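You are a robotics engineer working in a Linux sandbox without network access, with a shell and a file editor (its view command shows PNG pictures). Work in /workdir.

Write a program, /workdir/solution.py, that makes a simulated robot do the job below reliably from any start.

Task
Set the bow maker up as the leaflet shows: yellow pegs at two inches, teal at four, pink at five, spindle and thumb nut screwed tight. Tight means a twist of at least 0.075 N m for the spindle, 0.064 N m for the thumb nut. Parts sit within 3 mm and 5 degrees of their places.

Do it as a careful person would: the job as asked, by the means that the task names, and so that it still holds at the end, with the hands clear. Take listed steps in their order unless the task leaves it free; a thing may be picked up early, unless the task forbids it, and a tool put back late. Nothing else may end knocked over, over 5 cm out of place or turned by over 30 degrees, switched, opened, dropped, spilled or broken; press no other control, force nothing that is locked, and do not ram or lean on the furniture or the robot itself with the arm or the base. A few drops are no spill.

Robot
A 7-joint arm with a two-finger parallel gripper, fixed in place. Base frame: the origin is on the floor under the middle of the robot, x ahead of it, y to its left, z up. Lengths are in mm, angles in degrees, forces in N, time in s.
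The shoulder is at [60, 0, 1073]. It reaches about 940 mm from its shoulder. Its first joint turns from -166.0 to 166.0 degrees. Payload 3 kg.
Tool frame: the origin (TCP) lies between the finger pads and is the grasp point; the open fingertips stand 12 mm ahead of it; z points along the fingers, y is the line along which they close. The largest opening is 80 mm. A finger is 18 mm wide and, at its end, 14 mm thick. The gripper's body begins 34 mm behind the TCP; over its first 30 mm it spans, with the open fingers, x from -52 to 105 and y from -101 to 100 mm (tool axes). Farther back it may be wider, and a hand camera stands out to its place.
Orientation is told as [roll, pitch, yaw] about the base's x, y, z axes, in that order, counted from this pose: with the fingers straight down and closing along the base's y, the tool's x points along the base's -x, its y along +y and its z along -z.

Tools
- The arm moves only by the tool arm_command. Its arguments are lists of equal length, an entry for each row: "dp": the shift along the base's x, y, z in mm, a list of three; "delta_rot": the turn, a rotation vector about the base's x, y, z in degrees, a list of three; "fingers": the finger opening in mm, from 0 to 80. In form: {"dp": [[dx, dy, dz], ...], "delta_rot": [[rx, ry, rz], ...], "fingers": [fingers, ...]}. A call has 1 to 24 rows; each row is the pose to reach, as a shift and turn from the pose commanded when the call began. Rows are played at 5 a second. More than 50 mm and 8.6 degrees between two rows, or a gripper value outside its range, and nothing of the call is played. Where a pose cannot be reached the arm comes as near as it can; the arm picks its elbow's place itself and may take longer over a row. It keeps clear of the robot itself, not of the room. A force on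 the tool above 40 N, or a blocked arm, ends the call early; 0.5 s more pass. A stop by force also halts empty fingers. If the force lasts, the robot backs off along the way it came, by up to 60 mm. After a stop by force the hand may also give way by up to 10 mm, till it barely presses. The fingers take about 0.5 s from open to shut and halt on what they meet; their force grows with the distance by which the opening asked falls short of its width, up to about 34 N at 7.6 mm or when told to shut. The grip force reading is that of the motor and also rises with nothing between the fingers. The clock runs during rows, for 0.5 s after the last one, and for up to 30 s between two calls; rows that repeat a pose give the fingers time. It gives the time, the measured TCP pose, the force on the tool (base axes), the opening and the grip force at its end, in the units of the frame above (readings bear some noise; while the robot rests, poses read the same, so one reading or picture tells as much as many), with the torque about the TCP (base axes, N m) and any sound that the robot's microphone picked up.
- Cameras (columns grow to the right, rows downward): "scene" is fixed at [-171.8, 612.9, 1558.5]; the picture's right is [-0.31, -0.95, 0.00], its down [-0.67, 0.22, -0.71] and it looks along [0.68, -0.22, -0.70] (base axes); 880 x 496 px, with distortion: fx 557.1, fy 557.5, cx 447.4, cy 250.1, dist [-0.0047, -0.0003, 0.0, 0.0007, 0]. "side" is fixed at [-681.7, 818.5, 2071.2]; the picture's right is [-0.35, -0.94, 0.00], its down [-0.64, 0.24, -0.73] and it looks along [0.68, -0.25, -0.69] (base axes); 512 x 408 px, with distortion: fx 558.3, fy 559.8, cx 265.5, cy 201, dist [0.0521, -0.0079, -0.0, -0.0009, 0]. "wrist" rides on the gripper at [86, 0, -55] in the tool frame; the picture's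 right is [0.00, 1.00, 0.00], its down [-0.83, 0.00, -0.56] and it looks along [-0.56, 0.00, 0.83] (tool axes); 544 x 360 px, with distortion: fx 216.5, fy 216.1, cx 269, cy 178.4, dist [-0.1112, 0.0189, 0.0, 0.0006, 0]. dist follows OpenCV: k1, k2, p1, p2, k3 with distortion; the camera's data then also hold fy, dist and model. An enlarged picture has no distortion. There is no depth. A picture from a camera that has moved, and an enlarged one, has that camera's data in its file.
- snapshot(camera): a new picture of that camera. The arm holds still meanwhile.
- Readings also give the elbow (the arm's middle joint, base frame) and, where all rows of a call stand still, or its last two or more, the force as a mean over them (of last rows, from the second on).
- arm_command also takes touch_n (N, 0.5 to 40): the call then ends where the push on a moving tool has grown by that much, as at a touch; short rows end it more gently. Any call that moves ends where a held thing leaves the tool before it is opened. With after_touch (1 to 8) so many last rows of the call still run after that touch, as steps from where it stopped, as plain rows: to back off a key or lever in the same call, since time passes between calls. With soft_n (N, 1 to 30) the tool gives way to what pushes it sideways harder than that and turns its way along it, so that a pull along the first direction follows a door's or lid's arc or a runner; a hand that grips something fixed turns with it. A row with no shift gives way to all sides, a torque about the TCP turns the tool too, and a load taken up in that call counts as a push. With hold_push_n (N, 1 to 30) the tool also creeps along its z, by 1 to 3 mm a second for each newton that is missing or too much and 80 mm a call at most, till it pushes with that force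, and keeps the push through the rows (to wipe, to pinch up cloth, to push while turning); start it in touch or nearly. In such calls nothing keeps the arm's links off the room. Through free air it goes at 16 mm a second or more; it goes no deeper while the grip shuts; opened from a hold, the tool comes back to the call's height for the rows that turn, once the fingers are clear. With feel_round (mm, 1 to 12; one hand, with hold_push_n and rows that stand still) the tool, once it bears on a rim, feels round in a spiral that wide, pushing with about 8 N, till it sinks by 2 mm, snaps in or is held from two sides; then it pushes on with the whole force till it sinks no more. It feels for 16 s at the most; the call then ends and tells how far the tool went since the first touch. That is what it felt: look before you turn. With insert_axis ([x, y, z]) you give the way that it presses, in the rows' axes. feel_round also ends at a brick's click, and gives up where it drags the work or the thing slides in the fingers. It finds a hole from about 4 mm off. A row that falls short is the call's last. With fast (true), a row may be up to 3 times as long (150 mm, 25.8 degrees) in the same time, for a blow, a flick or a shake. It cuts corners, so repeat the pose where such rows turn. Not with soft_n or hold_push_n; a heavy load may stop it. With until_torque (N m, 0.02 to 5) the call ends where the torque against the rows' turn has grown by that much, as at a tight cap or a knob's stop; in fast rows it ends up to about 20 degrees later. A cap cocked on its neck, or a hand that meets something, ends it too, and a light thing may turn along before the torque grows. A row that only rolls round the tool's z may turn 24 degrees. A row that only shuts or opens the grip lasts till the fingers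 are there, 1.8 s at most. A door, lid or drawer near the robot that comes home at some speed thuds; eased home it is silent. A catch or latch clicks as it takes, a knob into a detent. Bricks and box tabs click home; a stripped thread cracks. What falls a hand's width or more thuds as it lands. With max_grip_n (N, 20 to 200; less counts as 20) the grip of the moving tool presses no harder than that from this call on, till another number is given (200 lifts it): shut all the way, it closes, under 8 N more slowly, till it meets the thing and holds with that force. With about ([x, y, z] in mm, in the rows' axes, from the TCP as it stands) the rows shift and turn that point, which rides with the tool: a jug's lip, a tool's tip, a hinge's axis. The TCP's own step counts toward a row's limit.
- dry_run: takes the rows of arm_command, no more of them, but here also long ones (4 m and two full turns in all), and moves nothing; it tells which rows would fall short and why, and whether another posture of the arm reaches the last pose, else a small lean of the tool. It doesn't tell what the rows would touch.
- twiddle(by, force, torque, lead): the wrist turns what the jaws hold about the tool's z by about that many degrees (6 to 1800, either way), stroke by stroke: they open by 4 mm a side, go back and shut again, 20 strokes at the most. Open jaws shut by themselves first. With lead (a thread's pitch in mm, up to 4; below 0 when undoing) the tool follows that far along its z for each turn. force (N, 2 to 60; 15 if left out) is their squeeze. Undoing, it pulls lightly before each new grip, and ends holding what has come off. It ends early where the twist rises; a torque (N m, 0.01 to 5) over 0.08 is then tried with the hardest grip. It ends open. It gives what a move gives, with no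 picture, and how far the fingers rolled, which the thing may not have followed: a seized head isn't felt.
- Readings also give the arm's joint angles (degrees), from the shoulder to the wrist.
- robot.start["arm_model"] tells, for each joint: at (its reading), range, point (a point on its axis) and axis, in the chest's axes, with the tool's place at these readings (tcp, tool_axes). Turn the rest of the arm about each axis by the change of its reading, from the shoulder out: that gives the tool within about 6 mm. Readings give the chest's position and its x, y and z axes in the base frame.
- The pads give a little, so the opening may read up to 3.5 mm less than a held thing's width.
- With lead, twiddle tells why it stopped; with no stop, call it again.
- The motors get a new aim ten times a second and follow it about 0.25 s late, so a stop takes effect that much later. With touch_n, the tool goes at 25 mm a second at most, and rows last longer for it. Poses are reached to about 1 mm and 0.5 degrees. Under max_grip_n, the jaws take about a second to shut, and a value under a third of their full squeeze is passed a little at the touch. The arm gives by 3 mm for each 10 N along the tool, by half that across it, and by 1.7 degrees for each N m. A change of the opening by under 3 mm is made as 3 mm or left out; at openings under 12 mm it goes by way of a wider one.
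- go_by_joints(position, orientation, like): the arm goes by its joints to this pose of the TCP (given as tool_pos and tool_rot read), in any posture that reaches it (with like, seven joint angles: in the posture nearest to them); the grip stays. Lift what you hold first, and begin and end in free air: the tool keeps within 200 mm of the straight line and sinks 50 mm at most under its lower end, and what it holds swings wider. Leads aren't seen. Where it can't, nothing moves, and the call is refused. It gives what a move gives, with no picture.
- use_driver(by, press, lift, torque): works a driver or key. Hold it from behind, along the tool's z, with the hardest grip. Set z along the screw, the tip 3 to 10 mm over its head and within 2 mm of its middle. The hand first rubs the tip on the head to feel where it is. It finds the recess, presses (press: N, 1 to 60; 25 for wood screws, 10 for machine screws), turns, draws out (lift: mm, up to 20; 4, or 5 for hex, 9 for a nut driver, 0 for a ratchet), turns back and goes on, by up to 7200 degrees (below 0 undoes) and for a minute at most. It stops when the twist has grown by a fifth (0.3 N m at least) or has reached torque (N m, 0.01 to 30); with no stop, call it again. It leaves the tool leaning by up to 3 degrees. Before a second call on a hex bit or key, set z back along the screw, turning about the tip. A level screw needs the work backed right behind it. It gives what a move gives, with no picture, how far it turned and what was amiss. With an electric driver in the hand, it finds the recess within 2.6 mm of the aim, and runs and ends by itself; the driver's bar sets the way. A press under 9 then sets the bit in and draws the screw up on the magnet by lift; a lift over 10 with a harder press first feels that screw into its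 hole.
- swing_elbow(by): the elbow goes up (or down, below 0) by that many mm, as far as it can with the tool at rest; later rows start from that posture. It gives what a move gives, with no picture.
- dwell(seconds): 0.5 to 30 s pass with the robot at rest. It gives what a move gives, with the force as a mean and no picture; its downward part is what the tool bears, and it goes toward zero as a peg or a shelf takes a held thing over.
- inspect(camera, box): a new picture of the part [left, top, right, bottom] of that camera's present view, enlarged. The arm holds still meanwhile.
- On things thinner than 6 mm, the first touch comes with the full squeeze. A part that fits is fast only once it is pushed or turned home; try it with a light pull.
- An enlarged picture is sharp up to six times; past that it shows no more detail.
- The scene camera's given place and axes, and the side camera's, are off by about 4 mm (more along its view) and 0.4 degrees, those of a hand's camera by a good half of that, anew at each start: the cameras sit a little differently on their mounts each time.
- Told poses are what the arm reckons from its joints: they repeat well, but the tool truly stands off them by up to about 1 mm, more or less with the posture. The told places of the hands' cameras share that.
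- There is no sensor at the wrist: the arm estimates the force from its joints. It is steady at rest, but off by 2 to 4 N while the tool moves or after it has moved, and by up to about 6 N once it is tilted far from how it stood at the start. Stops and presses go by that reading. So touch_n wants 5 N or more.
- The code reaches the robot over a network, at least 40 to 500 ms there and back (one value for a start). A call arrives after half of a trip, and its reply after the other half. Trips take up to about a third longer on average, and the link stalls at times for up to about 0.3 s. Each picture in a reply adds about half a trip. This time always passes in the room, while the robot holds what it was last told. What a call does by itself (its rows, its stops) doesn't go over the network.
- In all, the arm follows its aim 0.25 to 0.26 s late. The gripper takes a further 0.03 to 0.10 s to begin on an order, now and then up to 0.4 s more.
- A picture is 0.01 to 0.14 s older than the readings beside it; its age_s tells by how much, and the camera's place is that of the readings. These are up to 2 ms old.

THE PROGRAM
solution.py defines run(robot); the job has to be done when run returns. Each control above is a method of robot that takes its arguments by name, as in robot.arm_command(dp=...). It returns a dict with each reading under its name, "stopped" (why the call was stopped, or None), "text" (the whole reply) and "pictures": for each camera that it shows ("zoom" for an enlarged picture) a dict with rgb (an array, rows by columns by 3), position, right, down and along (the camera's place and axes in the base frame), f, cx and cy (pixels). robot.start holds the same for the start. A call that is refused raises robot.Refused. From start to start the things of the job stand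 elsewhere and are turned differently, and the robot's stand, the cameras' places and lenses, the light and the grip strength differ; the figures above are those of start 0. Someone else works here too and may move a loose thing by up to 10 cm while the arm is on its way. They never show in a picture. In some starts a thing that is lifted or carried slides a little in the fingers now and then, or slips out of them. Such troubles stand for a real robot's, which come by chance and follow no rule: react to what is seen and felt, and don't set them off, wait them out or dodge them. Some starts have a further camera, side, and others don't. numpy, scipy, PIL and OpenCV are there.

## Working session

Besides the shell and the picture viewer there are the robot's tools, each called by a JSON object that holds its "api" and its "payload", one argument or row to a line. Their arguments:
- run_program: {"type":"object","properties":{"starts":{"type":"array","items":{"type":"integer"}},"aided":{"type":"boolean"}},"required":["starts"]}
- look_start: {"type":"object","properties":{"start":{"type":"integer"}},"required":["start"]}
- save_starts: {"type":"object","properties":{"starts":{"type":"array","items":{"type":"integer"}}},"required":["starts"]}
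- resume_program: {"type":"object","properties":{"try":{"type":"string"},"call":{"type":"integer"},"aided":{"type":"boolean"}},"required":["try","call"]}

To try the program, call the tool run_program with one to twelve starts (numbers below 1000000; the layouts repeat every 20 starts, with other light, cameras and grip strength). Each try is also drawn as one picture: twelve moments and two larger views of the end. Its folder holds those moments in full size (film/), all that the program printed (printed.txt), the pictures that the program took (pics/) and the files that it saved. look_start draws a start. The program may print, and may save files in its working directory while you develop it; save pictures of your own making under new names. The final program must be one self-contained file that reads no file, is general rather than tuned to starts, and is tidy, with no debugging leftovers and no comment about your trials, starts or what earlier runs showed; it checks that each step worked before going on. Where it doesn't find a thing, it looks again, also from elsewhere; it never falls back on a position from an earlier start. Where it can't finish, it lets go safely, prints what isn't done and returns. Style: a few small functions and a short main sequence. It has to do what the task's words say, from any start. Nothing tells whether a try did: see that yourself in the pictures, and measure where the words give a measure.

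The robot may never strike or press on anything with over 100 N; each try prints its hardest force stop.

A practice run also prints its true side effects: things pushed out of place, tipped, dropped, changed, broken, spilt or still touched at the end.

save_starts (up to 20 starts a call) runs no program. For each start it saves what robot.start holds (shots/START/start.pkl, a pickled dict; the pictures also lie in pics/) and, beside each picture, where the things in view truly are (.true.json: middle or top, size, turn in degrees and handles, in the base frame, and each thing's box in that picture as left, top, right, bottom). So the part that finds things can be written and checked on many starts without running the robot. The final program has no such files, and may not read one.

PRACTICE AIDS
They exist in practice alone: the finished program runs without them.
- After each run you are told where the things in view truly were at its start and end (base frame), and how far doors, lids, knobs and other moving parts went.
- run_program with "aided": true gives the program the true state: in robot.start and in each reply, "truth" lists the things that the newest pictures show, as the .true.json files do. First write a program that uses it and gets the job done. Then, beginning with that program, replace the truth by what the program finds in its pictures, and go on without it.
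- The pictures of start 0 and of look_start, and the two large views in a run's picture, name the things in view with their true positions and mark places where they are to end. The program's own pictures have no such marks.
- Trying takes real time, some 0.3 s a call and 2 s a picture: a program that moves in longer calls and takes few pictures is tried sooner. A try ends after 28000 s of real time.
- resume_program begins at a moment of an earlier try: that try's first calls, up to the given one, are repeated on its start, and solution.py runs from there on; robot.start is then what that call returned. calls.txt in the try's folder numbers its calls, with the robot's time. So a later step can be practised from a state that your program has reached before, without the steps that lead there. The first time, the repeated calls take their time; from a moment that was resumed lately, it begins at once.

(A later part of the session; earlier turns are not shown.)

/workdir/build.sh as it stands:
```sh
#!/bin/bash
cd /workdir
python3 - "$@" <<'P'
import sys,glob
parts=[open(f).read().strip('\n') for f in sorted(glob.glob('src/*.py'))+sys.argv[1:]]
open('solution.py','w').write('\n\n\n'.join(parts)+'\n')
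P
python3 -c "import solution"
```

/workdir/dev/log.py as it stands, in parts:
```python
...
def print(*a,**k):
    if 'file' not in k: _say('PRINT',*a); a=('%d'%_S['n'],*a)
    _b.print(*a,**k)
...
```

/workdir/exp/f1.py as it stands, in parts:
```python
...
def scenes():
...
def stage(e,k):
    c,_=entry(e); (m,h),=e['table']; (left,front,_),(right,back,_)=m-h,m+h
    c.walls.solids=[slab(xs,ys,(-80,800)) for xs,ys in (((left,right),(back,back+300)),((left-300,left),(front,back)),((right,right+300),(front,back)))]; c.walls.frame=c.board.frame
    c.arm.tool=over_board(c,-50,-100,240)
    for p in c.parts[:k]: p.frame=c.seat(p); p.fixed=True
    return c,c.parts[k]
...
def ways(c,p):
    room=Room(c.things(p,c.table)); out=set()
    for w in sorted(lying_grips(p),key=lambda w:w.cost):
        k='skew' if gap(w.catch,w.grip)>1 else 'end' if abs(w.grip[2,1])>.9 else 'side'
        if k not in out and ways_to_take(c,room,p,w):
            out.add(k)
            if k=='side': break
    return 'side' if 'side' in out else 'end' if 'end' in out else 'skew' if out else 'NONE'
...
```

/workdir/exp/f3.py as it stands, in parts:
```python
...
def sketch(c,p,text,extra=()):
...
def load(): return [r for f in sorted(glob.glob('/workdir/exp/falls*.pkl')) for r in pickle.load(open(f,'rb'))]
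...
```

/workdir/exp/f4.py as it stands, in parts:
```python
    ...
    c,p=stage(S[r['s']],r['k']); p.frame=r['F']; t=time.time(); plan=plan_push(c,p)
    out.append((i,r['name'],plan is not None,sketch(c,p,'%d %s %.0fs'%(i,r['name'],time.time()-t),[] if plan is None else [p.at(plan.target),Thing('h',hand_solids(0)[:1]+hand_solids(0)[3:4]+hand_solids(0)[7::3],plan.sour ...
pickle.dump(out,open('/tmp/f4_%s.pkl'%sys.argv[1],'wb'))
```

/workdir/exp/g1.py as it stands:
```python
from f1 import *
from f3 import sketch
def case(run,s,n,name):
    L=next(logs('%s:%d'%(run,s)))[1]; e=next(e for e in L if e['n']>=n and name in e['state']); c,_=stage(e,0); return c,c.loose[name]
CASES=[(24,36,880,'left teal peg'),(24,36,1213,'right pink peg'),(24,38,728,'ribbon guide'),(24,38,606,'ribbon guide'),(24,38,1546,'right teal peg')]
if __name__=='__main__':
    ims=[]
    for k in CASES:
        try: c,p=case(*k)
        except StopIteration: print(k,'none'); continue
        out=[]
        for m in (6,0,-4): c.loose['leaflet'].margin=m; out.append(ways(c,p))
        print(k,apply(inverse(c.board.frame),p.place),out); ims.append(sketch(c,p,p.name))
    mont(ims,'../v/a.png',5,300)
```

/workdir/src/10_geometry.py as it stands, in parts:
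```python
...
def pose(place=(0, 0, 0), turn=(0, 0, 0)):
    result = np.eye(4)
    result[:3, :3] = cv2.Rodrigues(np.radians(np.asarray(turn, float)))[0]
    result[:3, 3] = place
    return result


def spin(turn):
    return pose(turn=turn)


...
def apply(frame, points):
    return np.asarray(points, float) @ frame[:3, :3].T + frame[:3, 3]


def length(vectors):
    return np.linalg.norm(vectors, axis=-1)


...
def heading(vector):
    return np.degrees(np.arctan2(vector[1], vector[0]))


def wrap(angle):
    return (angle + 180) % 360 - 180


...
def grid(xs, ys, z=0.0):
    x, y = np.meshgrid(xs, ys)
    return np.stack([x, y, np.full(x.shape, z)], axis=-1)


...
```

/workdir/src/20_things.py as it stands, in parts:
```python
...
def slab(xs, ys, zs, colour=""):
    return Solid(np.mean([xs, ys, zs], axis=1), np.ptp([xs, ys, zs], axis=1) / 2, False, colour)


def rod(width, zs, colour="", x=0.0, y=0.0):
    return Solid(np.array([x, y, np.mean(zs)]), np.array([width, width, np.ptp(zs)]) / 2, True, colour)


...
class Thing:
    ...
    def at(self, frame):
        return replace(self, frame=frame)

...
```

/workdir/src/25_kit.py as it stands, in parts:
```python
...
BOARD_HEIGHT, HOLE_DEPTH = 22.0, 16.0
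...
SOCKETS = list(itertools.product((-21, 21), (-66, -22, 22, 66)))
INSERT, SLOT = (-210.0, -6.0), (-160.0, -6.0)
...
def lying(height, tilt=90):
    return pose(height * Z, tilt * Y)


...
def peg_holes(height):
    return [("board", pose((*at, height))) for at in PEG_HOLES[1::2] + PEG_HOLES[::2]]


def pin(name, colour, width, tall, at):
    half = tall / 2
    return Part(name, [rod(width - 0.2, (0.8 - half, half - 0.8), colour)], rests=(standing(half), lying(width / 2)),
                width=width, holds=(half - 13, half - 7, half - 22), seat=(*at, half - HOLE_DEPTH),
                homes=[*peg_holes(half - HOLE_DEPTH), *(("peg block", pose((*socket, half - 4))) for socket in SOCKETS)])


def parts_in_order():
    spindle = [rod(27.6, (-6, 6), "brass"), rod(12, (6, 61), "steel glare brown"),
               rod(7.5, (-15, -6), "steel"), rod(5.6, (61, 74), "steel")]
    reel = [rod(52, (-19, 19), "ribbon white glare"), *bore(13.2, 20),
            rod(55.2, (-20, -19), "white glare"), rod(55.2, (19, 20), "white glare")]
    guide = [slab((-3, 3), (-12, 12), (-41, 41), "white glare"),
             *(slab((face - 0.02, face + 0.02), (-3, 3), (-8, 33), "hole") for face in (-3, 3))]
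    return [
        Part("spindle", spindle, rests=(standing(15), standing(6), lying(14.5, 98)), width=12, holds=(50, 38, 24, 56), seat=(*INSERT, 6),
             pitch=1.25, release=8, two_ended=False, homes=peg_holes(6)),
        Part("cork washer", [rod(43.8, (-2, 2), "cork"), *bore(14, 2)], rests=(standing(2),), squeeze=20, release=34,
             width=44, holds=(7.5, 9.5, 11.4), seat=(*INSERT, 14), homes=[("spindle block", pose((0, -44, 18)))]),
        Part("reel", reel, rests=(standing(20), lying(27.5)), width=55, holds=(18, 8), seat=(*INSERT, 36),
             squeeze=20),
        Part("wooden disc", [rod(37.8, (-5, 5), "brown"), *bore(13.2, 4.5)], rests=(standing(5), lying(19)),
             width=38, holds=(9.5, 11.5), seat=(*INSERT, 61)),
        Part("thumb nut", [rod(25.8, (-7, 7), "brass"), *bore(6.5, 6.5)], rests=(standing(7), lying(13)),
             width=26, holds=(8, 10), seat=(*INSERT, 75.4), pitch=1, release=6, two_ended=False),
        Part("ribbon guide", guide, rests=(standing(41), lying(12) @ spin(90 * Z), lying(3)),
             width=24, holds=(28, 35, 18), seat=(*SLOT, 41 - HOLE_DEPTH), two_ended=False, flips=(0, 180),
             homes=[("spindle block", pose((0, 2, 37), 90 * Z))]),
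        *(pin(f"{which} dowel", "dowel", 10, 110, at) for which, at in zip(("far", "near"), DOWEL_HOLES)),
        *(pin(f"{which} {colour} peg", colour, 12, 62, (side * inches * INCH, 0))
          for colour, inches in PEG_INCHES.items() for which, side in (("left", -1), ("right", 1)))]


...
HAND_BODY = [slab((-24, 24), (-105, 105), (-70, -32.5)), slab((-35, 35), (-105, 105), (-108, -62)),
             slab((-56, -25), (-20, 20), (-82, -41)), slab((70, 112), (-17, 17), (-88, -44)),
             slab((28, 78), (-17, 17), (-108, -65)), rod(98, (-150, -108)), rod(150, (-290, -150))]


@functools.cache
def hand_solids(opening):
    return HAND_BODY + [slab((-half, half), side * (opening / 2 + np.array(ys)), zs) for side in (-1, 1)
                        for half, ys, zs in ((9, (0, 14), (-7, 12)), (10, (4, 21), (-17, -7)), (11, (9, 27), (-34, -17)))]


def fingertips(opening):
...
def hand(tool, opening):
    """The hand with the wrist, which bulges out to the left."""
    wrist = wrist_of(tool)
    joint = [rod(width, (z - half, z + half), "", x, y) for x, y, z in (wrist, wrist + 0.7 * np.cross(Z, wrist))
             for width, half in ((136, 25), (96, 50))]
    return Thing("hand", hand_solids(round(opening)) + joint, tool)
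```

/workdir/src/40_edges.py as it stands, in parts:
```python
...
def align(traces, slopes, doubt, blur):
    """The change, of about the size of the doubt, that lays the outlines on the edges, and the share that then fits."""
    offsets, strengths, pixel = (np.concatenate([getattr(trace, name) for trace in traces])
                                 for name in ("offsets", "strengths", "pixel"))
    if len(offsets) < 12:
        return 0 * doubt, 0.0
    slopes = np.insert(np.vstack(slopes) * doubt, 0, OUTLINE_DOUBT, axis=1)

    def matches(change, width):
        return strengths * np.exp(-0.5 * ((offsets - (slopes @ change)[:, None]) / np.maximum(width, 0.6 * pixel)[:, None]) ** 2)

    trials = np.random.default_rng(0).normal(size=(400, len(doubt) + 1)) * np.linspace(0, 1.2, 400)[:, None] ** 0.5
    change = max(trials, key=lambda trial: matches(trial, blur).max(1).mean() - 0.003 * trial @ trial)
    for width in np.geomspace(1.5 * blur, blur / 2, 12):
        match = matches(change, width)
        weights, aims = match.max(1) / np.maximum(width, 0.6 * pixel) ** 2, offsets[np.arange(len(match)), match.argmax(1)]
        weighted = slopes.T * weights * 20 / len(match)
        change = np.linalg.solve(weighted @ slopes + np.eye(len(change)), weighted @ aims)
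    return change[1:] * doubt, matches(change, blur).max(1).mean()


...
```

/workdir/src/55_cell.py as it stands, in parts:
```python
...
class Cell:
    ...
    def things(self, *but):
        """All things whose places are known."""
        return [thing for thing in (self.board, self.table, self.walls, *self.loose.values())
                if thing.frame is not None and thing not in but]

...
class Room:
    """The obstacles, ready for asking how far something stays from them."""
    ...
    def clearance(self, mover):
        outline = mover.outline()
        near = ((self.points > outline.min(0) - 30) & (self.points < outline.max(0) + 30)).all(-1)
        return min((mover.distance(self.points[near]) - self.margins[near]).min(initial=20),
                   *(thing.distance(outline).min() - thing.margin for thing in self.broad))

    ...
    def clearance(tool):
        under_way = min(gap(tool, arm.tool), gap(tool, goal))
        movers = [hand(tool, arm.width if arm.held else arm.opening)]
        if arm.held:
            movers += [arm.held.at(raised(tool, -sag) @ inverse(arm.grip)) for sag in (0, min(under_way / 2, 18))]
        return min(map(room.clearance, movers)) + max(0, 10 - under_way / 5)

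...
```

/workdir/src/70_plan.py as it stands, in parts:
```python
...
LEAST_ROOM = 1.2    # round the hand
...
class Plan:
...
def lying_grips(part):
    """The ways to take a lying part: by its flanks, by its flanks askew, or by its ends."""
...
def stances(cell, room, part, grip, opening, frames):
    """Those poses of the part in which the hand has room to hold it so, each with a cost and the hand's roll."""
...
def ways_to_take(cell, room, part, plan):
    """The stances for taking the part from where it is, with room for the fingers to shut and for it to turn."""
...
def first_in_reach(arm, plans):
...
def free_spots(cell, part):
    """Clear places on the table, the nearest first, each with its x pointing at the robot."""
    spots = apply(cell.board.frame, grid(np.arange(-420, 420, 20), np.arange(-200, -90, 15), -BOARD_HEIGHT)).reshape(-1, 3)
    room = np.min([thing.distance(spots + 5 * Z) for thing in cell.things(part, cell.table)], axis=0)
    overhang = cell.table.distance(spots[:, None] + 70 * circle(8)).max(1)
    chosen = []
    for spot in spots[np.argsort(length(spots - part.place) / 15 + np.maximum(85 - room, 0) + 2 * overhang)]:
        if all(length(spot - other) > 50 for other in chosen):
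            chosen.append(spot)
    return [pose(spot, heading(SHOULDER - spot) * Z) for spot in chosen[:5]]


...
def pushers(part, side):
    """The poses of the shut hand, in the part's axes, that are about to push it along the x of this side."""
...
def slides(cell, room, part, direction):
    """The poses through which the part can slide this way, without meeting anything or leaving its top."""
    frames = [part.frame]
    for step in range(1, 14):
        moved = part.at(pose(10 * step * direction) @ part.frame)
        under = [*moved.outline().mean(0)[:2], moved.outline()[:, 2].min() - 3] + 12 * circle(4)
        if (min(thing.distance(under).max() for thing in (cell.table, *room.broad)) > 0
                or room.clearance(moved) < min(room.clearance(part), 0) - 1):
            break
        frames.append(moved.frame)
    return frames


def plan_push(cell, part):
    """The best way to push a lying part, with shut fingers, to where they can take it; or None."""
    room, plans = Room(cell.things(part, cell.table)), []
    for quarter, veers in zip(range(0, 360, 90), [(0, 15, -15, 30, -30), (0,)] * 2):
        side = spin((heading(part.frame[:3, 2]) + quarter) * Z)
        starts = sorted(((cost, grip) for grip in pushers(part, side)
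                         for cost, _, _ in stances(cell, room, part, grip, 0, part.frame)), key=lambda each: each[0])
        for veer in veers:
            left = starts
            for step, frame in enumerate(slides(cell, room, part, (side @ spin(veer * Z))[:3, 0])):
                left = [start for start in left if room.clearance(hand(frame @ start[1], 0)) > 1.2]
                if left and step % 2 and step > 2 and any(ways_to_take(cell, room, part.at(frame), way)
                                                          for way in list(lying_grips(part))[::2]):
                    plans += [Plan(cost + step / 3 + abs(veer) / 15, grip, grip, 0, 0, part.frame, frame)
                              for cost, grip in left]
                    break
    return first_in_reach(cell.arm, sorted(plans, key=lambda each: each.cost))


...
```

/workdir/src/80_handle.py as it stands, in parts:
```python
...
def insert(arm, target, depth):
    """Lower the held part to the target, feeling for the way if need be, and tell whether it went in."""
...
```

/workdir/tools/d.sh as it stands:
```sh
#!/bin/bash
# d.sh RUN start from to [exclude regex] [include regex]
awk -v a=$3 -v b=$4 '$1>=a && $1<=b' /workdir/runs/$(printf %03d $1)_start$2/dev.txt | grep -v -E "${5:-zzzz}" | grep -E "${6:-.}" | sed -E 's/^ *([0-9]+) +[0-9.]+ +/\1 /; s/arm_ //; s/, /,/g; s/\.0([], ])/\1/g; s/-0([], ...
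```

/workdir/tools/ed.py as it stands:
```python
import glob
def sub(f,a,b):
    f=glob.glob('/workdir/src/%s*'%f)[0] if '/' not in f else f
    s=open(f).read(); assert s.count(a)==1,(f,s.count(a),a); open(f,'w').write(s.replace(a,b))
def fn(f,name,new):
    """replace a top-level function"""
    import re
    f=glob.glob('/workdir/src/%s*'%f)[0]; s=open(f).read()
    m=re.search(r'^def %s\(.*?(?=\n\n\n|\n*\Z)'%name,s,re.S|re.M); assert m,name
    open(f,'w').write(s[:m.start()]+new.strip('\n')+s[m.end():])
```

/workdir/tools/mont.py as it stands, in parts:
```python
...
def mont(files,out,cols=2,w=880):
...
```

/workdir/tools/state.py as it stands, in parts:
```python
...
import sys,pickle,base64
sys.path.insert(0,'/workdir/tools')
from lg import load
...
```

```bash
cd /workdir && cat > /tmp/e.py <<'E'
import sys; sys.path.insert(0,'/workdir/tools')
from ed import *
sub('25','''    half = tall / 2
''','''    half = tall / 2
    sockets = [("peg block", pose((*socket, half - 4))) for socket in SOCKETS]
''')
sub('25','''homes=[*peg_holes(half - HOLE_DEPTH), *(("peg block", pose((*socket, half - 4))) for socket in SOCKETS)])''','homes=peg_holes(half - HOLE_DEPTH) + sockets)')
sub('25','''lying(14.5, 98)), width=12, holds=(50, 38, 24, 56), seat=(*INSERT, 6),
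             pitch=1.25, release=8, two_ended=False, homes=peg_holes(6)),''','''lying(14.5, 98)), homes=peg_holes(6),
             width=12, holds=(50, 38, 24, 56), seat=(*INSERT, 6), pitch=1.25, release=8, two_ended=False),''')
fn('25','hand_solids','''
def hand_solids(opening):
    return HAND_BODY + [slab((-half, half), side * (opening / 2 + np.array(ys)), zs)
                        for side in (-1, 1) for half, ys, zs in FINGER]
''')
sub('25','''rod(150, (-290, -150))]
''','''rod(150, (-290, -150))]
FINGER = ((9, (0, 14), (-7, 12)), (10, (4, 21), (-17, -7)), (11, (9, 27), (-34, -17)))   # y counts from its pad
''')
sub('40','''        return strengths * np.exp(-0.5 * ((offsets - (slopes @ change)[:, None]) / np.maximum(width, 0.6 * pixel)[:, None]) ** 2)
''','''        misses = offsets - (slopes @ change)[:, None]
        return strengths * np.exp(-0.5 * (misses / np.maximum(width, 0.6 * pixel)[:, None]) ** 2)
''')
sub('40','''        weights, aims = match.max(1) / np.maximum(width, 0.6 * pixel) ** 2, offsets[np.arange(len(match)), match.argmax(1)]
''','''        weights = match.max(1) / np.maximum(width, 0.6 * pixel) ** 2
        aims = offsets[np.arange(len(match)), match.argmax(1)]
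''')
sub('70','''    spots = apply(cell.board.frame, grid(np.arange(-420, 420, 20), np.arange(-200, -90, 15), -BOARD_HEIGHT)).reshape(-1, 3)
''','''    before_board = grid(np.arange(-420, 420, 20), np.arange(-200, -90, 15), -BOARD_HEIGHT)
    spots = apply(cell.board.frame, before_board).reshape(-1, 3)
''')
sub('70','room.clearance(hand(frame @ start[1], 0)) > 1.2]','room.clearance(hand(frame @ start[1], 0)) > LEAST_ROOM]')
E
python3 /tmp/e.py; cd exp; cat f4.py; cat > g3.py <<'E'
from g1 import *
for k in CASES[:1]+CASES[2:]:
    c,p=case(*k); room=Room(c.things(p,c.table)); print(k)
    for m in (6,0):
      c.loose['leaflet'].margin=m; room=Room(c.things(p,c.table))
      for q in range(0,360,90):
        side=spin((heading(p.frame[:3,2])+q)*Z)
        st=[g for g in pushers(p,side) for _ in stances(c,room,p,g,0,p.frame)]
        print('  ',m,round(wrap(heading(side[:3,0])-heading(c.board.frame[:3,0]))),len(st),len(slides(c,room,p,side[:3,0])),end=';')
      print()
E
python3 g3.py; cd ..;  W=150 tools/d.sh 24 38 612 722 'dry_run|travel|survey' 'push|PLAN|MEAS'
```

```text
from f3 import *
S=scenes(); out=[]; t0=time.time()
for i,r in [(i,r) for i,r in enumerate(load()) if r['res']=='NONE'][int(sys.argv[1]):84:2]:
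    if time.time()-t0>500: break
    c,p=stage(S[r['s']],r['k']); p.frame=r['F']; t=time.time(); plan=plan_push(c,p)
    out.append((i,r['name'],plan is not None,sketch(c,p,'%d %s %.0fs'%(i,r['name'],time.time()-t),[] if plan is None else [p.at(plan.target),Thing('h',hand_solids(0)[:1]+hand_solids(0)[3:4]+hand_solids(0)[7::3],plan.source@plan.grip)])))
pickle.dump(out,open('/tmp/f4_%s.pkl'%sys.argv[1],'wb'))
(24, 36, 880, 'left teal peg')
   6 -150 3 14;   6 -60 0 12;   6 30 0 14;   6 120 10 1;
   0 -150 4 14;   0 -60 0 12;   0 30 0 14;   0 120 11 1;
(24, 38, 728, 'ribbon guide')
   6 -100 0 2;   6 -10 0 3;   6 80 0 10;   6 170 0 6;
   0 -100 0 2;   0 -10 0 3;   0 80 0 10;   0 170 0 6;
(24, 38, 606, 'ribbon guide')
   6 -107 10 12;   6 -17 0 14;   6 73 75 14;   6 163 50 1;
   0 -107 10 12;   0 -17 0 14;   0 73 75 14;   0 163 50 1;
(24, 38, 1546, 'right teal peg')
   6 -178 0 3;   6 -88 0 1;   6 2 0 5;   6 92 0 13;
   0 -178 0 3;   0 -88 0 1;   0 2 0 5;   0 92 0 14;
612 PLAN ribbon guide PUSH [29.2,6.8,0]  cost 2 grip [-10.5,1,63.6] 0/-38 > 0/-35 13.9s
618 MEASURE rest ribbon guide d [-0.4,0.6,0] [0,0,0] q [0.87] 0.92 # 5 vs truth [0.3,0.1,-0.6]
619 push 2 [133.9,503,793.1] [0.5,0.2,88] err [0.2,-0.1,0.2] F [0,-0.2,-0.2] w 0 j7 9.6
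620 push/feel 11 [133.6,503.6,753.1] [0,0,88.3] err [-0.1,0.5,0.2] F [-1.1,0.4,-0.8] w 0 j7 13.1
621 push/feel 10 [162.9,509.7,753.1] [0.1,0,88.3] err [0,-0.3,0.2] F [-1.8,-1.1,-0.6] w 0 j7 9.5
622 push 1 [158.5,509,752.9] [0,0,88.3] err [0.5,0.2,0] F [-1.3,-0.1,-0.3] w 0 j7 10.1
623 push/back_off 4 [157.8,508.5,807.3] [-0.3,-0.1,88.2] err [-0.7,-0.5,-0.6] F [-1.4,0.4,-0.5] w 0 j7 6.7
624 MEASURE rest ribbon guide d [-5,4.1,0] [-0.1,0.1,5.2] q [0.62] 0.93 # 6 vs truth [-0.4,-0.2,-0.5]
631 PLAN ribbon guide PUSH [29.9,1.8,0]  cost 3 grip [-10.3,-4,63.3] 0/-46 > 0/-43 8.4s
637 MEASURE rest ribbon guide d [0.3,0.6,0] [0,0,-0.1] q [0.85] 0.85 # 0 vs truth [-0.1,0.4,-0.5]
638 push 2 [154.2,513,792.5] [-0.1,-0.1,78.6] err [0.3,0,-0.4] F [-1.4,-0.1,-0.6] w 0 j7 16.8
639 push/feel 10 [153.6,512.7,753.5] [-0.1,-0.1,78.1] err [-0.3,-0.3,0.6] F [-0.5,0.3,-1.2] w 0 j7 19.9
640 push/feel 11 [184,515.1,752.5] [0,-0.1,78.6] err [0.2,0.3,-0.4] F [-2.1,0.8,-0.2] w 0 j7 15.9
641 push 1 [178.6,514.2,752.5] [-0.1,-0.1,78.1] err [-0.2,-0.3,-0.4] F [-0.6,0.4,-0.5] w 0 j7 17
642 push/back_off 4 [178.9,513.8,807.7] [-0.1,-0.1,78.1] err [0.4,-0.3,0.2] F [-1.2,0.6,-0.9] w 0 j7 13.4
643 MEASURE rest ribbon guide d [-5.9,6,-0.2] [0.1,0,2.6] q [0.33] 0.91 # 1 vs truth [1,0.9,-0.7]
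685 PLAN ribbon guide PUSH [56.8,40.9,0]  cost 2.6 grip [-10.5,0,61] 0/3 > 0/8 11.3s
691 MEASURE rest ribbon guide d [-0.5,0.8,0] [0,0,0.2] q [0.87] 0.92 # 9 vs truth [0.5,0.6,-0.6]
692 push 2 [178.7,515.5,793.4] [0.4,-0.2,126.2] err [0.5,-0.2,0.5] F [-1.3,0,-0.7] w 0 j7 -31.8
693 push/feel 11 [178.1,516,752.7] [0,-0.1,126.1] err [-0.1,0.3,-0.2] F [-1.1,-0.8,-0.5] w 0 j7 -28.2
694 push/feel 22 [229.9,552.9,752.7] [-0.3,0.3,125.7] err [-0.3,-0.3,-0.2] F [-2.2,0.3,-0.5] w 0 j7 -33.6
695 push/feel 2 [235.5,556.7,752.9] [0,-0.1,126.2] err [0.5,0.1,0] F [-2.1,0.3,-0.6] w 0 j7 -35.1
696 push 1 [231,554.4,752.7] [0,-0.1,126.2] err [0.1,0.7,-0.2] F [-1.5,0.5,-0.6] w 0 j7 -34.6
697 push/back_off 4 [231,554,807.7] [0,-0.1,126.2] err [-0.1,-0.3,0] F [-1.7,0.7,-0.2] w 0 j7 -37.1
698 MEASURE rest ribbon guide d [-0.2,-0.4,0] [0,0,0.3] q [0.84] 0.93 # 6 vs truth [0,0.2,-0.6]
705 PLAN ribbon guide PUSH [24.2,17.8,0]  cost 2.1 grip [-12.7,1,61.8] 17/-10 > 17/-8 13.6s
711 MEASURE rest ribbon guide d [-0.1,-0.3,0] [0,0,0] q [0.85] 0.86 # 1 vs truth [-0.1,-0.1,-0.6]
712 push 2 [226.5,562.8,793] [0,17.9,111] err [0.3,-0.3,-0.2] F [-1.4,-0.2,-0.2] w 0 j7 -17.3
713 push/feel 10 [230.3,551.1,755.2] [0,18,111.5] err [-0.4,-0.5,0.1] F [-1.5,0.2,-0.2] w 0 j7 -16.4
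714 push/feel 11 [254.9,569.8,754.8] [0,18,111.5] err [0,0.5,-0.3] F [-1.4,-0.1,-0.5] w 0 j7 -19
715 push 1 [251.4,566.2,755.3] [0,17.9,111] err [0.5,-0.2,0.2] F [-1.5,0.8,-0.4] w 0 j7 -18.2
716 push/back_off 4 [244.9,582.1,807.4] [0,17.9,111] err [-0.4,0.1,-0.2] F [-1.5,1,-0.7] w 0 j7 -19.6
717 MEASURE rest ribbon guide d [0,0.3,-1.3] [0.9,0.8,-1.5] q [0.82] 0.93 # 6 vs truth [0.1,1,-1.9]
```

```bash
cd /workdir && cat > /tmp/e.py <<'E'
import sys; sys.path.insert(0,'/workdir/tools')
from ed import *
fn('70','plan_push','''
def cost_of_taking(cell, room, part):
    for way in sorted(lying_grips(part), key=lambda each: each.cost)[::3]:
        starts = ways_to_take(cell, room, part, way)
        if starts:
            return way.cost + min(start[0] for start in starts)
    return np.inf


def plan_push(cell, part):
    """The best way to push a lying part with shut fingers, to where they can take it or toward free room; or None."""
    room, plans, free = Room(cell.things(part, cell.table)), [], free_spots(cell, part)[0][:3, 3]
    for quarter, veers in zip(range(0, 360, 90), [(0, 15, -15, 30, -30), (0,)] * 2):
        side = spin((heading(part.frame[:3, 2]) + quarter) * Z)
        starts = [(cost, grip) for grip in pushers(part, side)
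                  for cost, _, _ in stances(cell, room, part, grip, 0, part.frame)]
        for veer in veers:
            left = starts
            for step, frame in enumerate(slides(cell, room, part, (side @ spin(veer * Z))[:3, 0])):
                left = [start for start in left if room.clearance(hand(frame @ start[1], 0)) > LEAST_ROOM]
                if left and step in (3, 5, 8, 11):
                    nearer = length(part.place - free) - length(frame[:3, 3] - free)
                    then = min(cost_of_taking(cell, room, part.at(frame)), 70 - nearer / 4 if nearer > 15 else np.inf)
                    plans += [Plan(cost + step / 3 + abs(veer) / 8 + then, grip, grip, 0, 0, part.frame, frame)
                              for cost, grip in left if np.isfinite(then)]
    return first_in_reach(cell.arm, sorted(plans, key=lambda each: each.cost))
''')
sub('70','for step in range(1, 14):','for step in range(1, 12):')
E
python3 /tmp/e.py; cd exp; cat > g4.py <<'E'
from f3 import *
from g1 import case,CASES
S=scenes(); t0=time.time()
def chain(c,p,tag):
    t=time.time(); o=[]
    for k in range(3):
        plan=plan_push(c,p)
        if not plan: o.append('X'); break
        o.append('%d'%length(plan.target[:3,3]-p.place)); p.frame=plan.target; w=ways(c,p)
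        if w!='NONE': o.append(w); break
    print(tag,p.name.split()[-1],'>'.join(o),'%.0fs'%(time.time()-t),end=' | ',flush=True)
if sys.argv[1]=='0':
    for k in CASES[:1]+CASES[3:4]: chain(*case(*k),k[2])
for i,r in [(i,r) for i,r in enumerate(load()) if r['res']=='NONE'][int(sys.argv[1]):84:2]:
    if time.time()-t0>480: break
    c,p=stage(S[r['s']],r['k']); p.frame=r['F']; chain(c,p,i)
E
python3 g4.py 1 > /tmp/g.txt & python3 g4.py 0; wait; cat /tmp/g.txt
```

```text
880 peg 30>30>end 13s | 606 guide 50>side 11s | 21 peg 49>side 5s | 31 dowel 80>side 4s | 40 dowel 50>side 3s | 55 dowel 79>side 6s | 65 dowel X 1s | 81 dowel X 2s | 85 peg X 4s | 90 guide X 1s | 110 dowel X 2s | 128 spindle 49>side 7s | 135 spindle X 0s | 149 dowel 30>side 7s | 161 guide 29>side 2s | 170 dowel 110>skew 4s | 182 peg X 1s | 191 peg X 2s | 204 dowel X 0s | 211 dowel X 1s | 227 dowel X 1s | 240 dowel 30>side 7s | 247 guide 30>side 3s | 258 dowel 109>skew 12s | 262 guide 80>side 7s | 270 peg X 1s | 285 peg 79>side 3s | 305 dowel X 1s | 312 dowel 30>side 3s | 322 dowel X 1s | 327 peg X 2s | 338 peg 49>side 4s | 350 guide X 1s | 359 peg 49>side 4s | 365 peg X 2s | 369 dowel 110>skew 3s | 374 dowel 30>79>skew 9s | 382 dowel 50>skew 3s | 401 guide 110>side 9s | 412 peg 29>side 4s | 428 peg X 4s | 436 peg 109>side 3s | 442 guide X 1s | 456 peg 80>side 4s | 24 guide 49>side 5s | 35 dowel 110>side 7s | 42 dowel X 0s | 59 peg 79>side 2s | 66 guide X 1s | 82 peg 110>80>X 8s | 89 guide 79>side 8s | 91 guide 79>side 3s | 118 dowel X 0s | 134 spindle X 1s | 138 peg X 2s | 158 peg X 1s | 165 dowel X 1s | 181 dowel X 0s | 188 dowel 30>side 5s | 194 peg 49>side 3s | 206 guide 49>side 5s | 224 dowel X 0s | 235 peg 79>side 5s | 246 dowel X 1s | 255 dowel X 1s | 260 dowel X 1s | 266 peg 80>side 3s | 278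 guide 80>side 5s | 302 dowel X 3s | 310 peg X 1s | 319 peg 30>end 8s | 325 peg X 1s | 328 peg X 2s | 340 dowel 30>X 7s | 357 dowel X 0s | 361 peg 29>side 5s | 366 dowel X 4s | 371 dowel X 1s | 375 guide X 1s | 388 dowel 79>skew 13s | 403 guide X 6s | 425 peg X 1s | 429 guide 50>50>X 4s | 437 dowel 50>skew 16s | 448 spindle X 1s | 459 peg 79>side 3s | 
```

```bash
cd /workdir/exp; cat > g5.py <<'E'
from f3 import *
XS=[65,81,85,90,110,135,182,191,204,211,227,270,305,322,327,350,365,428,442,42,66,118,134,138,158,165,181,224,246,255,260,302,310,325,328,357,366,371,375,403,425,448]
if __name__=='__main__':
    S=scenes(); R=load(); ims=[]; print(len(R))
    for i in XS:
        r=R[i]; c,p=stage(S[r['s']],r['k']); p.frame=r['F']; ims.append(sketch(c,p,'%d %s %s'%(i,r['name'],r['kind'])))
    mont(ims,'../v/f3.png',9,190)
E
python3 g5.py
```

```text
1003
```

View /workdir/v/f3.png

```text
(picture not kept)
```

```bash
cd /workdir && ./build.sh dev/log.py && python3 -c "import solution" && rm -rf bak/src_026 && cp -r src bak/src_026; free -m | head -2
```

```text
               total        used        free      shared  buff/cache   available
Mem:            3984         400        3476          13         345        3584
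```

{"api": "run_program", "payload": {
  "starts": [60,83,65,66,73,75],
  "aided": true
}}

```text
start 60: the program ran to its end; ended at 1169 s after 586 calls; force stops 0; side effects: none; picture: runs/026_start60/film.png
truly, at the start (base frame, mm): tall dowel middle [773.0, 233.0, 799.0], turned -54.0 degrees; tall dowel middle [797.0, 199.0, 799.0], turned -54.0 degrees; loop peg middle [737.0, 207.0, 775.0], turned -54.0 degrees; loop peg middle [691.0, 122.0, 775.0], turned -54.0 degrees; loop peg middle [702.0, 181.0, 775.0], turned -54.0 degrees; loop peg middle [762.0, 173.0, 775.0], turned -54.0 degrees; loop peg middle [666.0, 156.0, 775.0], turned -54.0 degrees; loop peg middle [726.0, 147.0, 775.0], turned -54.0 degrees; ribbon guide middle [231.0, 578.0, 785.0], turned 81.0 degrees; cork washer middle [224.0, 533.0, 766.0], turned -9.0 degrees; dotted ribbon reel middle [299.0, 354.0, 760.0], turned -161.0 degrees; wooden disc middle [411.0, 354.0, 745.0], turned -150.0 degrees; spindle middle [396.0, 771.0, 750.0], turned 173.0 degrees; thumb nut middle [463.0, 302.0, 747.0], turned -130.0 degrees; spindle block middle [230.0, 576.0, 756.0], turned -9.0 degrees
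truly, at the end (base frame, mm): tall dowel middle [542.0, 370.0, 801.0], turned -33.0 degrees; tall dowel middle [557.0, 385.0, 801.0], turned -28.0 degrees; loop peg middle [514.0, 413.0, 777.0], turned -30.0 degrees; loop peg middle [586.0, 342.0, 777.0], turned -45.0 degrees; loop peg middle [622.0, 306.0, 777.0], turned -45.0 degrees; loop peg middle [478.0, 449.0, 777.0], turned -44.0 degrees; loop peg middle [460.0, 467.0, 777.0], turned 45.0 degrees; loop peg middle [640.0, 288.0, 777.0], turned -44.0 degrees; ribbon guide middle [432.0, 486.0, 787.0], turned 136.0 degrees; cork washer middle [397.0, 522.0, 776.0], turned 180.0 degrees; dotted ribbon reel middle [397.0, 522.0, 798.0], turned -161.0 degrees; wooden disc middle [397.0, 522.0, 823.0], turned -135.0 degrees; spindle middle [397.0, 522.0, 798.0], turned 104.0 degrees; thumb nut middle [397.0, 522.0, 837.0], turned 39.0 degrees
585 The bow maker is set up.
585 JUDGE [1.5, 1.0] []

start 83: the program ran to its end; ended at 1348 s after 653 calls; force stops 0; side effects: none; picture: runs/026_start83/film.png
truly, at the start (base frame, mm): tall dowel middle [777.0, 314.0, 799.0], turned -59.0 degrees; tall dowel middle [799.0, 278.0, 799.0], turned -59.0 degrees; loop peg middle [739.0, 292.0, 775.0], turned -59.0 degrees; loop peg middle [686.0, 210.0, 775.0], turned -59.0 degrees; loop peg middle [702.0, 269.0, 775.0], turned -59.0 degrees; loop peg middle [761.0, 256.0, 775.0], turned -59.0 degrees; loop peg middle [664.0, 246.0, 775.0], turned -59.0 degrees; loop peg middle [723.0, 233.0, 775.0], turned -59.0 degrees; ribbon guide middle [302.0, 730.0, 785.0], turned 82.0 degrees; cork washer middle [296.0, 685.0, 766.0], turned -8.0 degrees; dotted ribbon reel middle [649.0, 501.0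, 760.0], turned 107.0 degrees; wooden disc middle [355.0, 394.0, 745.0], turned -122.0 degrees; spindle middle [410.0, 656.0, 751.0], turned -65.0 degrees; thumb nut middle [506.0, 315.0, 747.0], turned -52.0 degrees
truly, at the end (base frame, mm): tall dowel middle [542.0, 440.0, 801.0], turned -45.0 degrees; tall dowel middle [558.0, 456.0, 801.0], turned -28.0 degrees; loop peg middle [586.0, 412.0, 777.0], turned -60.0 degrees; loop peg middle [514.0, 484.0, 777.0], turned -30.0 degrees; loop peg middle [622.0, 376.0, 777.0], turned -45.0 degrees; loop peg middle [478.0, 520.0, 777.0], turned -33.0 degrees; loop peg middle [460.0, 538.0, 777.0], turned 34.0 degrees; loop peg middle [640.0, 359.0, 777.0], turned -61.0 degrees; ribbon guide middle [433.0, 557.0, 787.0], turned 135.0 degrees; cork washer middle [397.0, 592.0, 776.0], turned -165.0 degrees; dotted ribbon reel middle [398.0, 593.0, 798.0], turned 122.0 degrees; wooden disc middle [397.0, 592.0, 823.0], turned -123.0 degrees; spindle middle [397.0, 593.0, 798.0], turned 114.0 degrees; thumb nut middle [397.0, 593.0, 837.0], turned 124.0 degrees
103 something has been moved
136 something has been moved
652 The bow maker is set up.
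652 JUDGE [1.4, 1.0] []

start 65: the program ran to its end; ended at 1186 s after 570 calls; force stops 0; side effects: none; picture: runs/026_start65/film.png
truly, at the start (base frame, mm): tall dowel middle [805.0, 331.0, 799.0], turned -46.0 degrees; tall dowel middle [834.0, 301.0, 799.0], turned -46.0 degrees; loop peg middle [773.0, 300.0, 775.0], turned -46.0 degrees; loop peg middle [739.0, 209.0, 775.0], turned -46.0 degrees; loop peg middle [741.0, 270.0, 775.0], turned -46.0 degrees; loop peg middle [802.0, 270.0, 775.0], turned -46.0 degrees; loop peg middle [710.0, 239.0, 775.0], turned -46.0 degrees; loop peg middle [770.0, 239.0, 775.0], turned -46.0 degrees; ribbon guide middle [269.0, 576.0, 785.0], turned 65.0 degrees; cork washer middle [249.0, 534.0, 766.0], turned -25.0 degrees; dotted ribbon reel middle [599.0, 515.0, 760.0], turned -164.0 degrees; wooden disc middle [612.0, 185.0, 745.0], turned -70.0 degrees; spindle middle [450.0, 639.0, 750.0], turned -33.0 degrees; thumb nut middle [508.0, 287.0, 747.0], turned -13.0 degrees; peg block middle [772.0, 270.0, 748.0], turned -46.0 degrees
truly, at the end (base frame, mm): tall dowel middle [593.0, 421.0, 801.0], turned -28.0 degrees; tall dowel middle [578.0, 405.0, 801.0], turned -32.0 degrees; loop peg middle [621.0, 377.0, 777.0], turned -49.0 degrees; loop peg middle [549.0, 449.0, 777.0], turned -29.0 degrees; loop peg middle [513.0, 485.0, 777.0], turned -32.0 degrees; loop peg middle [657.0, 341.0, 777.0], turned -46.0 degrees; loop peg middle [496.0, 503.0, 777.0], turned 57.0 degrees; loop peg middle [675.0, 323.0, 777.0], turned -41.0 degrees; ribbon guide middle [468.0, 522.0, 787.0], turned 135.0 degrees; cork washer middle [432.0, 557.0, 776.0], turned 173.0 degrees; dotted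 ribbon reel middle [433.0, 558.0, 798.0], turned -156.0 degrees; wooden disc middle [432.0, 557.0, 823.0], turned -32.0 degrees; spindle middle [433.0, 557.0, 798.0], turned 117.0 degrees; thumb nut middle [433.0, 557.0, 837.0], turned 162.0 degrees
569 The bow maker is set up.
569 JUDGE [1.6, 1.0] []

start 66: the program ran to its end; ended at 1222 s after 580 calls; force stops 0; side effects: none; picture: runs/026_start66/film.png
truly, at the start (base frame, mm): tall dowel middle [768.0, 195.0, 799.0], turned -56.0 degrees; tall dowel middle [792.0, 160.0, 799.0], turned -56.0 degrees; loop peg middle [732.0, 170.0, 775.0], turned -56.0 degrees; loop peg middle [682.0, 86.0, 775.0], turned -56.0 degrees; loop peg middle [695.0, 146.0, 775.0], turned -56.0 degrees; loop peg middle [755.0, 136.0, 775.0], turned -56.0 degrees; loop peg middle [659.0, 121.0, 775.0], turned -56.0 degrees; loop peg middle [719.0, 111.0, 775.0], turned -56.0 degrees; ribbon guide middle [338.0, 612.0, 785.0], turned 47.0 degrees; cork washer middle [307.0, 578.0, 766.0], turned -43.0 degrees; dotted ribbon reel middle [260.0, 428.0, 760.0], turned 159.0 degrees; wooden disc middle [357.0, 317.0, 745.0], turned 136.0 degrees; spindle middle [527.0, 443.0, 750.0], turned 138.0 degrees; thumb nut middle [527.0, 112.0, 747.0], turned -72.0 degrees; peg block middle [725.0, 141.0, 748.0], turned -56.0 degrees
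truly, at the end (base frame, mm): tall dowel middle [558.0, 314.0, 801.0], turned -28.0 degrees; tall dowel middle [542.0, 299.0, 801.0], turned -27.0 degrees; loop peg middle [514.0, 343.0, 777.0], turned -30.0 degrees; loop peg middle [586.0, 271.0, 777.0], turned -45.0 degrees; loop peg middle [622.0, 235.0, 777.0], turned -45.0 degrees; loop peg middle [478.0, 379.0, 777.0], turned -45.0 degrees; loop peg middle [460.0, 397.0, 777.0], turned -14.0 degrees; loop peg middle [640.0, 217.0, 777.0], turned -41.0 degrees; ribbon guide middle [433.0, 415.0, 787.0], turned 135.0 degrees; cork washer middle [398.0, 451.0, 776.0], turned -180.0 degrees; dotted ribbon reel middle [398.0, 451.0, 798.0], turned 143.0 degrees; wooden disc middle [397.0, 451.0, 823.0], turned 136.0 degrees; spindle middle [397.0, 451.0, 798.0], turned 99.0 degrees; thumb nut middle [397.0, 451.0, 838.0], turned 94.0 degrees; leaflet middle [650.0, 515.0, 888.0], turned -49.0 degrees
579 The bow maker is set up.
579 JUDGE [1.1, 0.0] []

start 73: the program ran to its end; ended at 1200 s after 630 calls; force stops 0; side effects: none; picture: runs/026_start73/film.png
truly, at the start (base frame, mm): tall dowel middle [739.0, 209.0, 799.0], turned -13.0 degrees; tall dowel middle [780.0, 200.0, 799.0], turned -13.0 degrees; loop peg middle [729.0, 166.0, 775.0], turned -13.0 degrees; loop peg middle [751.0, 71.0, 775.0], turned -13.0 degrees; loop peg middle [720.0, 123.0, 775.0], turned -13.0 degrees; loop peg middle [770.0, 157.0, 775.0], turned -13.0 degrees; loop peg middle [710.0, 80.0, 775.0], turned -13.0 degrees; loop peg middle [761.0, 114.0, 775.0], turned -13.0 degrees; ribbon guide middle [404.0, 649.0, 785.0], turned 56.0 degrees; cork washer middle [379.0, 611.0, 766.0],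 turned -34.0 degrees; dotted ribbon reel middle [412.0, 311.0, 760.0], turned -106.0 degrees; wooden disc middle [267.0, 541.0, 745.0], turned -64.0 degrees; spindle middle [510.0, 556.0, 750.0], turned -28.0 degrees; thumb nut middle [594.0, 161.0, 747.0], turned 63.0 degrees; spindle block middle [403.0, 648.0, 756.0], turned -34.0 degrees
truly, at the end (base frame, mm): tall dowel middle [593.0, 350.0, 801.0], turned 1.0 degrees; tall dowel middle [578.0, 335.0, 801.0], turned -3.0 degrees; loop peg middle [550.0, 378.0, 777.0], turned 73.0 degrees; loop peg middle [621.0, 306.0, 777.0], turned 19.0 degrees; loop peg middle [657.0, 270.0, 777.0], turned -33.0 degrees; loop peg middle [513.0, 414.0, 777.0], turned -32.0 degrees; loop peg middle [496.0, 432.0, 777.0], turned 104.0 degrees; loop peg middle [675.0, 253.0, 777.0], turned -29.0 degrees; ribbon guide middle [468.0, 451.0, 787.0], turned 135.0 degrees; cork washer middle [433.0, 486.0, 776.0], turned 180.0 degrees; dotted ribbon reel middle [432.0, 487.0, 798.0], turned -93.0 degrees; wooden disc middle [432.0, 486.0, 823.0], turned -77.0 degrees; spindle middle [433.0, 487.0, 798.0], turned 113.0 degrees; thumb nut middle [433.0, 487.0, 837.0], turned -104.0 degrees
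629 The bow maker is set up.
629 JUDGE [2.1, 1.0] []

start 75: the program ran to its end; ended at 1189 s after 609 calls; force stops 0; side effects: none; picture: runs/026_start75/film.png
truly, at the start (base frame, mm): tall dowel middle [870.0, 248.0, 799.0], turned -62.0 degrees; tall dowel middle [890.0, 211.0, 799.0], turned -62.0 degrees; loop peg middle [831.0, 227.0, 775.0], turned -62.0 degrees; loop peg middle [774.0, 148.0, 775.0], turned -62.0 degrees; loop peg middle [792.0, 206.0, 775.0], turned -62.0 degrees; loop peg middle [851.0, 190.0, 775.0], turned -62.0 degrees; loop peg middle [754.0, 185.0, 775.0], turned -62.0 degrees; loop peg middle [812.0, 169.0, 775.0], turned -62.0 degrees; ribbon guide middle [405.0, 569.0, 785.0], turned 65.0 degrees; cork washer middle [385.0, 527.0, 766.0], turned -25.0 degrees; dotted ribbon reel middle [724.0, 76.0, 760.0], turned -70.0 degrees; wooden disc middle [743.0, 393.0, 745.0], turned -39.0 degrees; spindle middle [623.0, 496.0, 750.0], turned -169.0 degrees; thumb nut middle [551.0, 260.0, 747.0], turned -6.0 degrees
truly, at the end (base frame, mm): tall dowel middle [649.0, 335.0, 803.0], turned -44.0 degrees; tall dowel middle [663.0, 350.0, 801.0], turned -16.0 degrees; loop peg middle [692.0, 306.0, 777.0], turned 136.0 degrees; loop peg middle [620.0, 378.0, 777.0], turned -30.0 degrees; loop peg middle [728.0, 270.0, 777.0], turned -33.0 degrees; loop peg middle [584.0, 414.0, 777.0], turned 0.0 degrees; loop peg middle [566.0, 432.0, 777.0], turned 45.0 degrees; loop peg middle [746.0, 253.0, 777.0], turned -62.0 degrees; ribbon guide middle [538.0, 452.0, 787.0], turned 135.0 degrees; cork washer middle [503.0, 486.0, 776.0], turned 179.0 degrees; dotted ribbon reel middle [504.0, 487.0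, 798.0], turned -26.0 degrees; wooden disc middle [503.0, 486.0, 823.0], turned -25.0 degrees; spindle middle [503.0, 487.0, 798.0], turned 95.0 degrees; thumb nut middle [503.0, 487.0, 838.0], turned 168.0 degrees
170 the reel is not where it should be
608 The bow maker is set up.
608 JUDGE [2.1, 1.0] []
```

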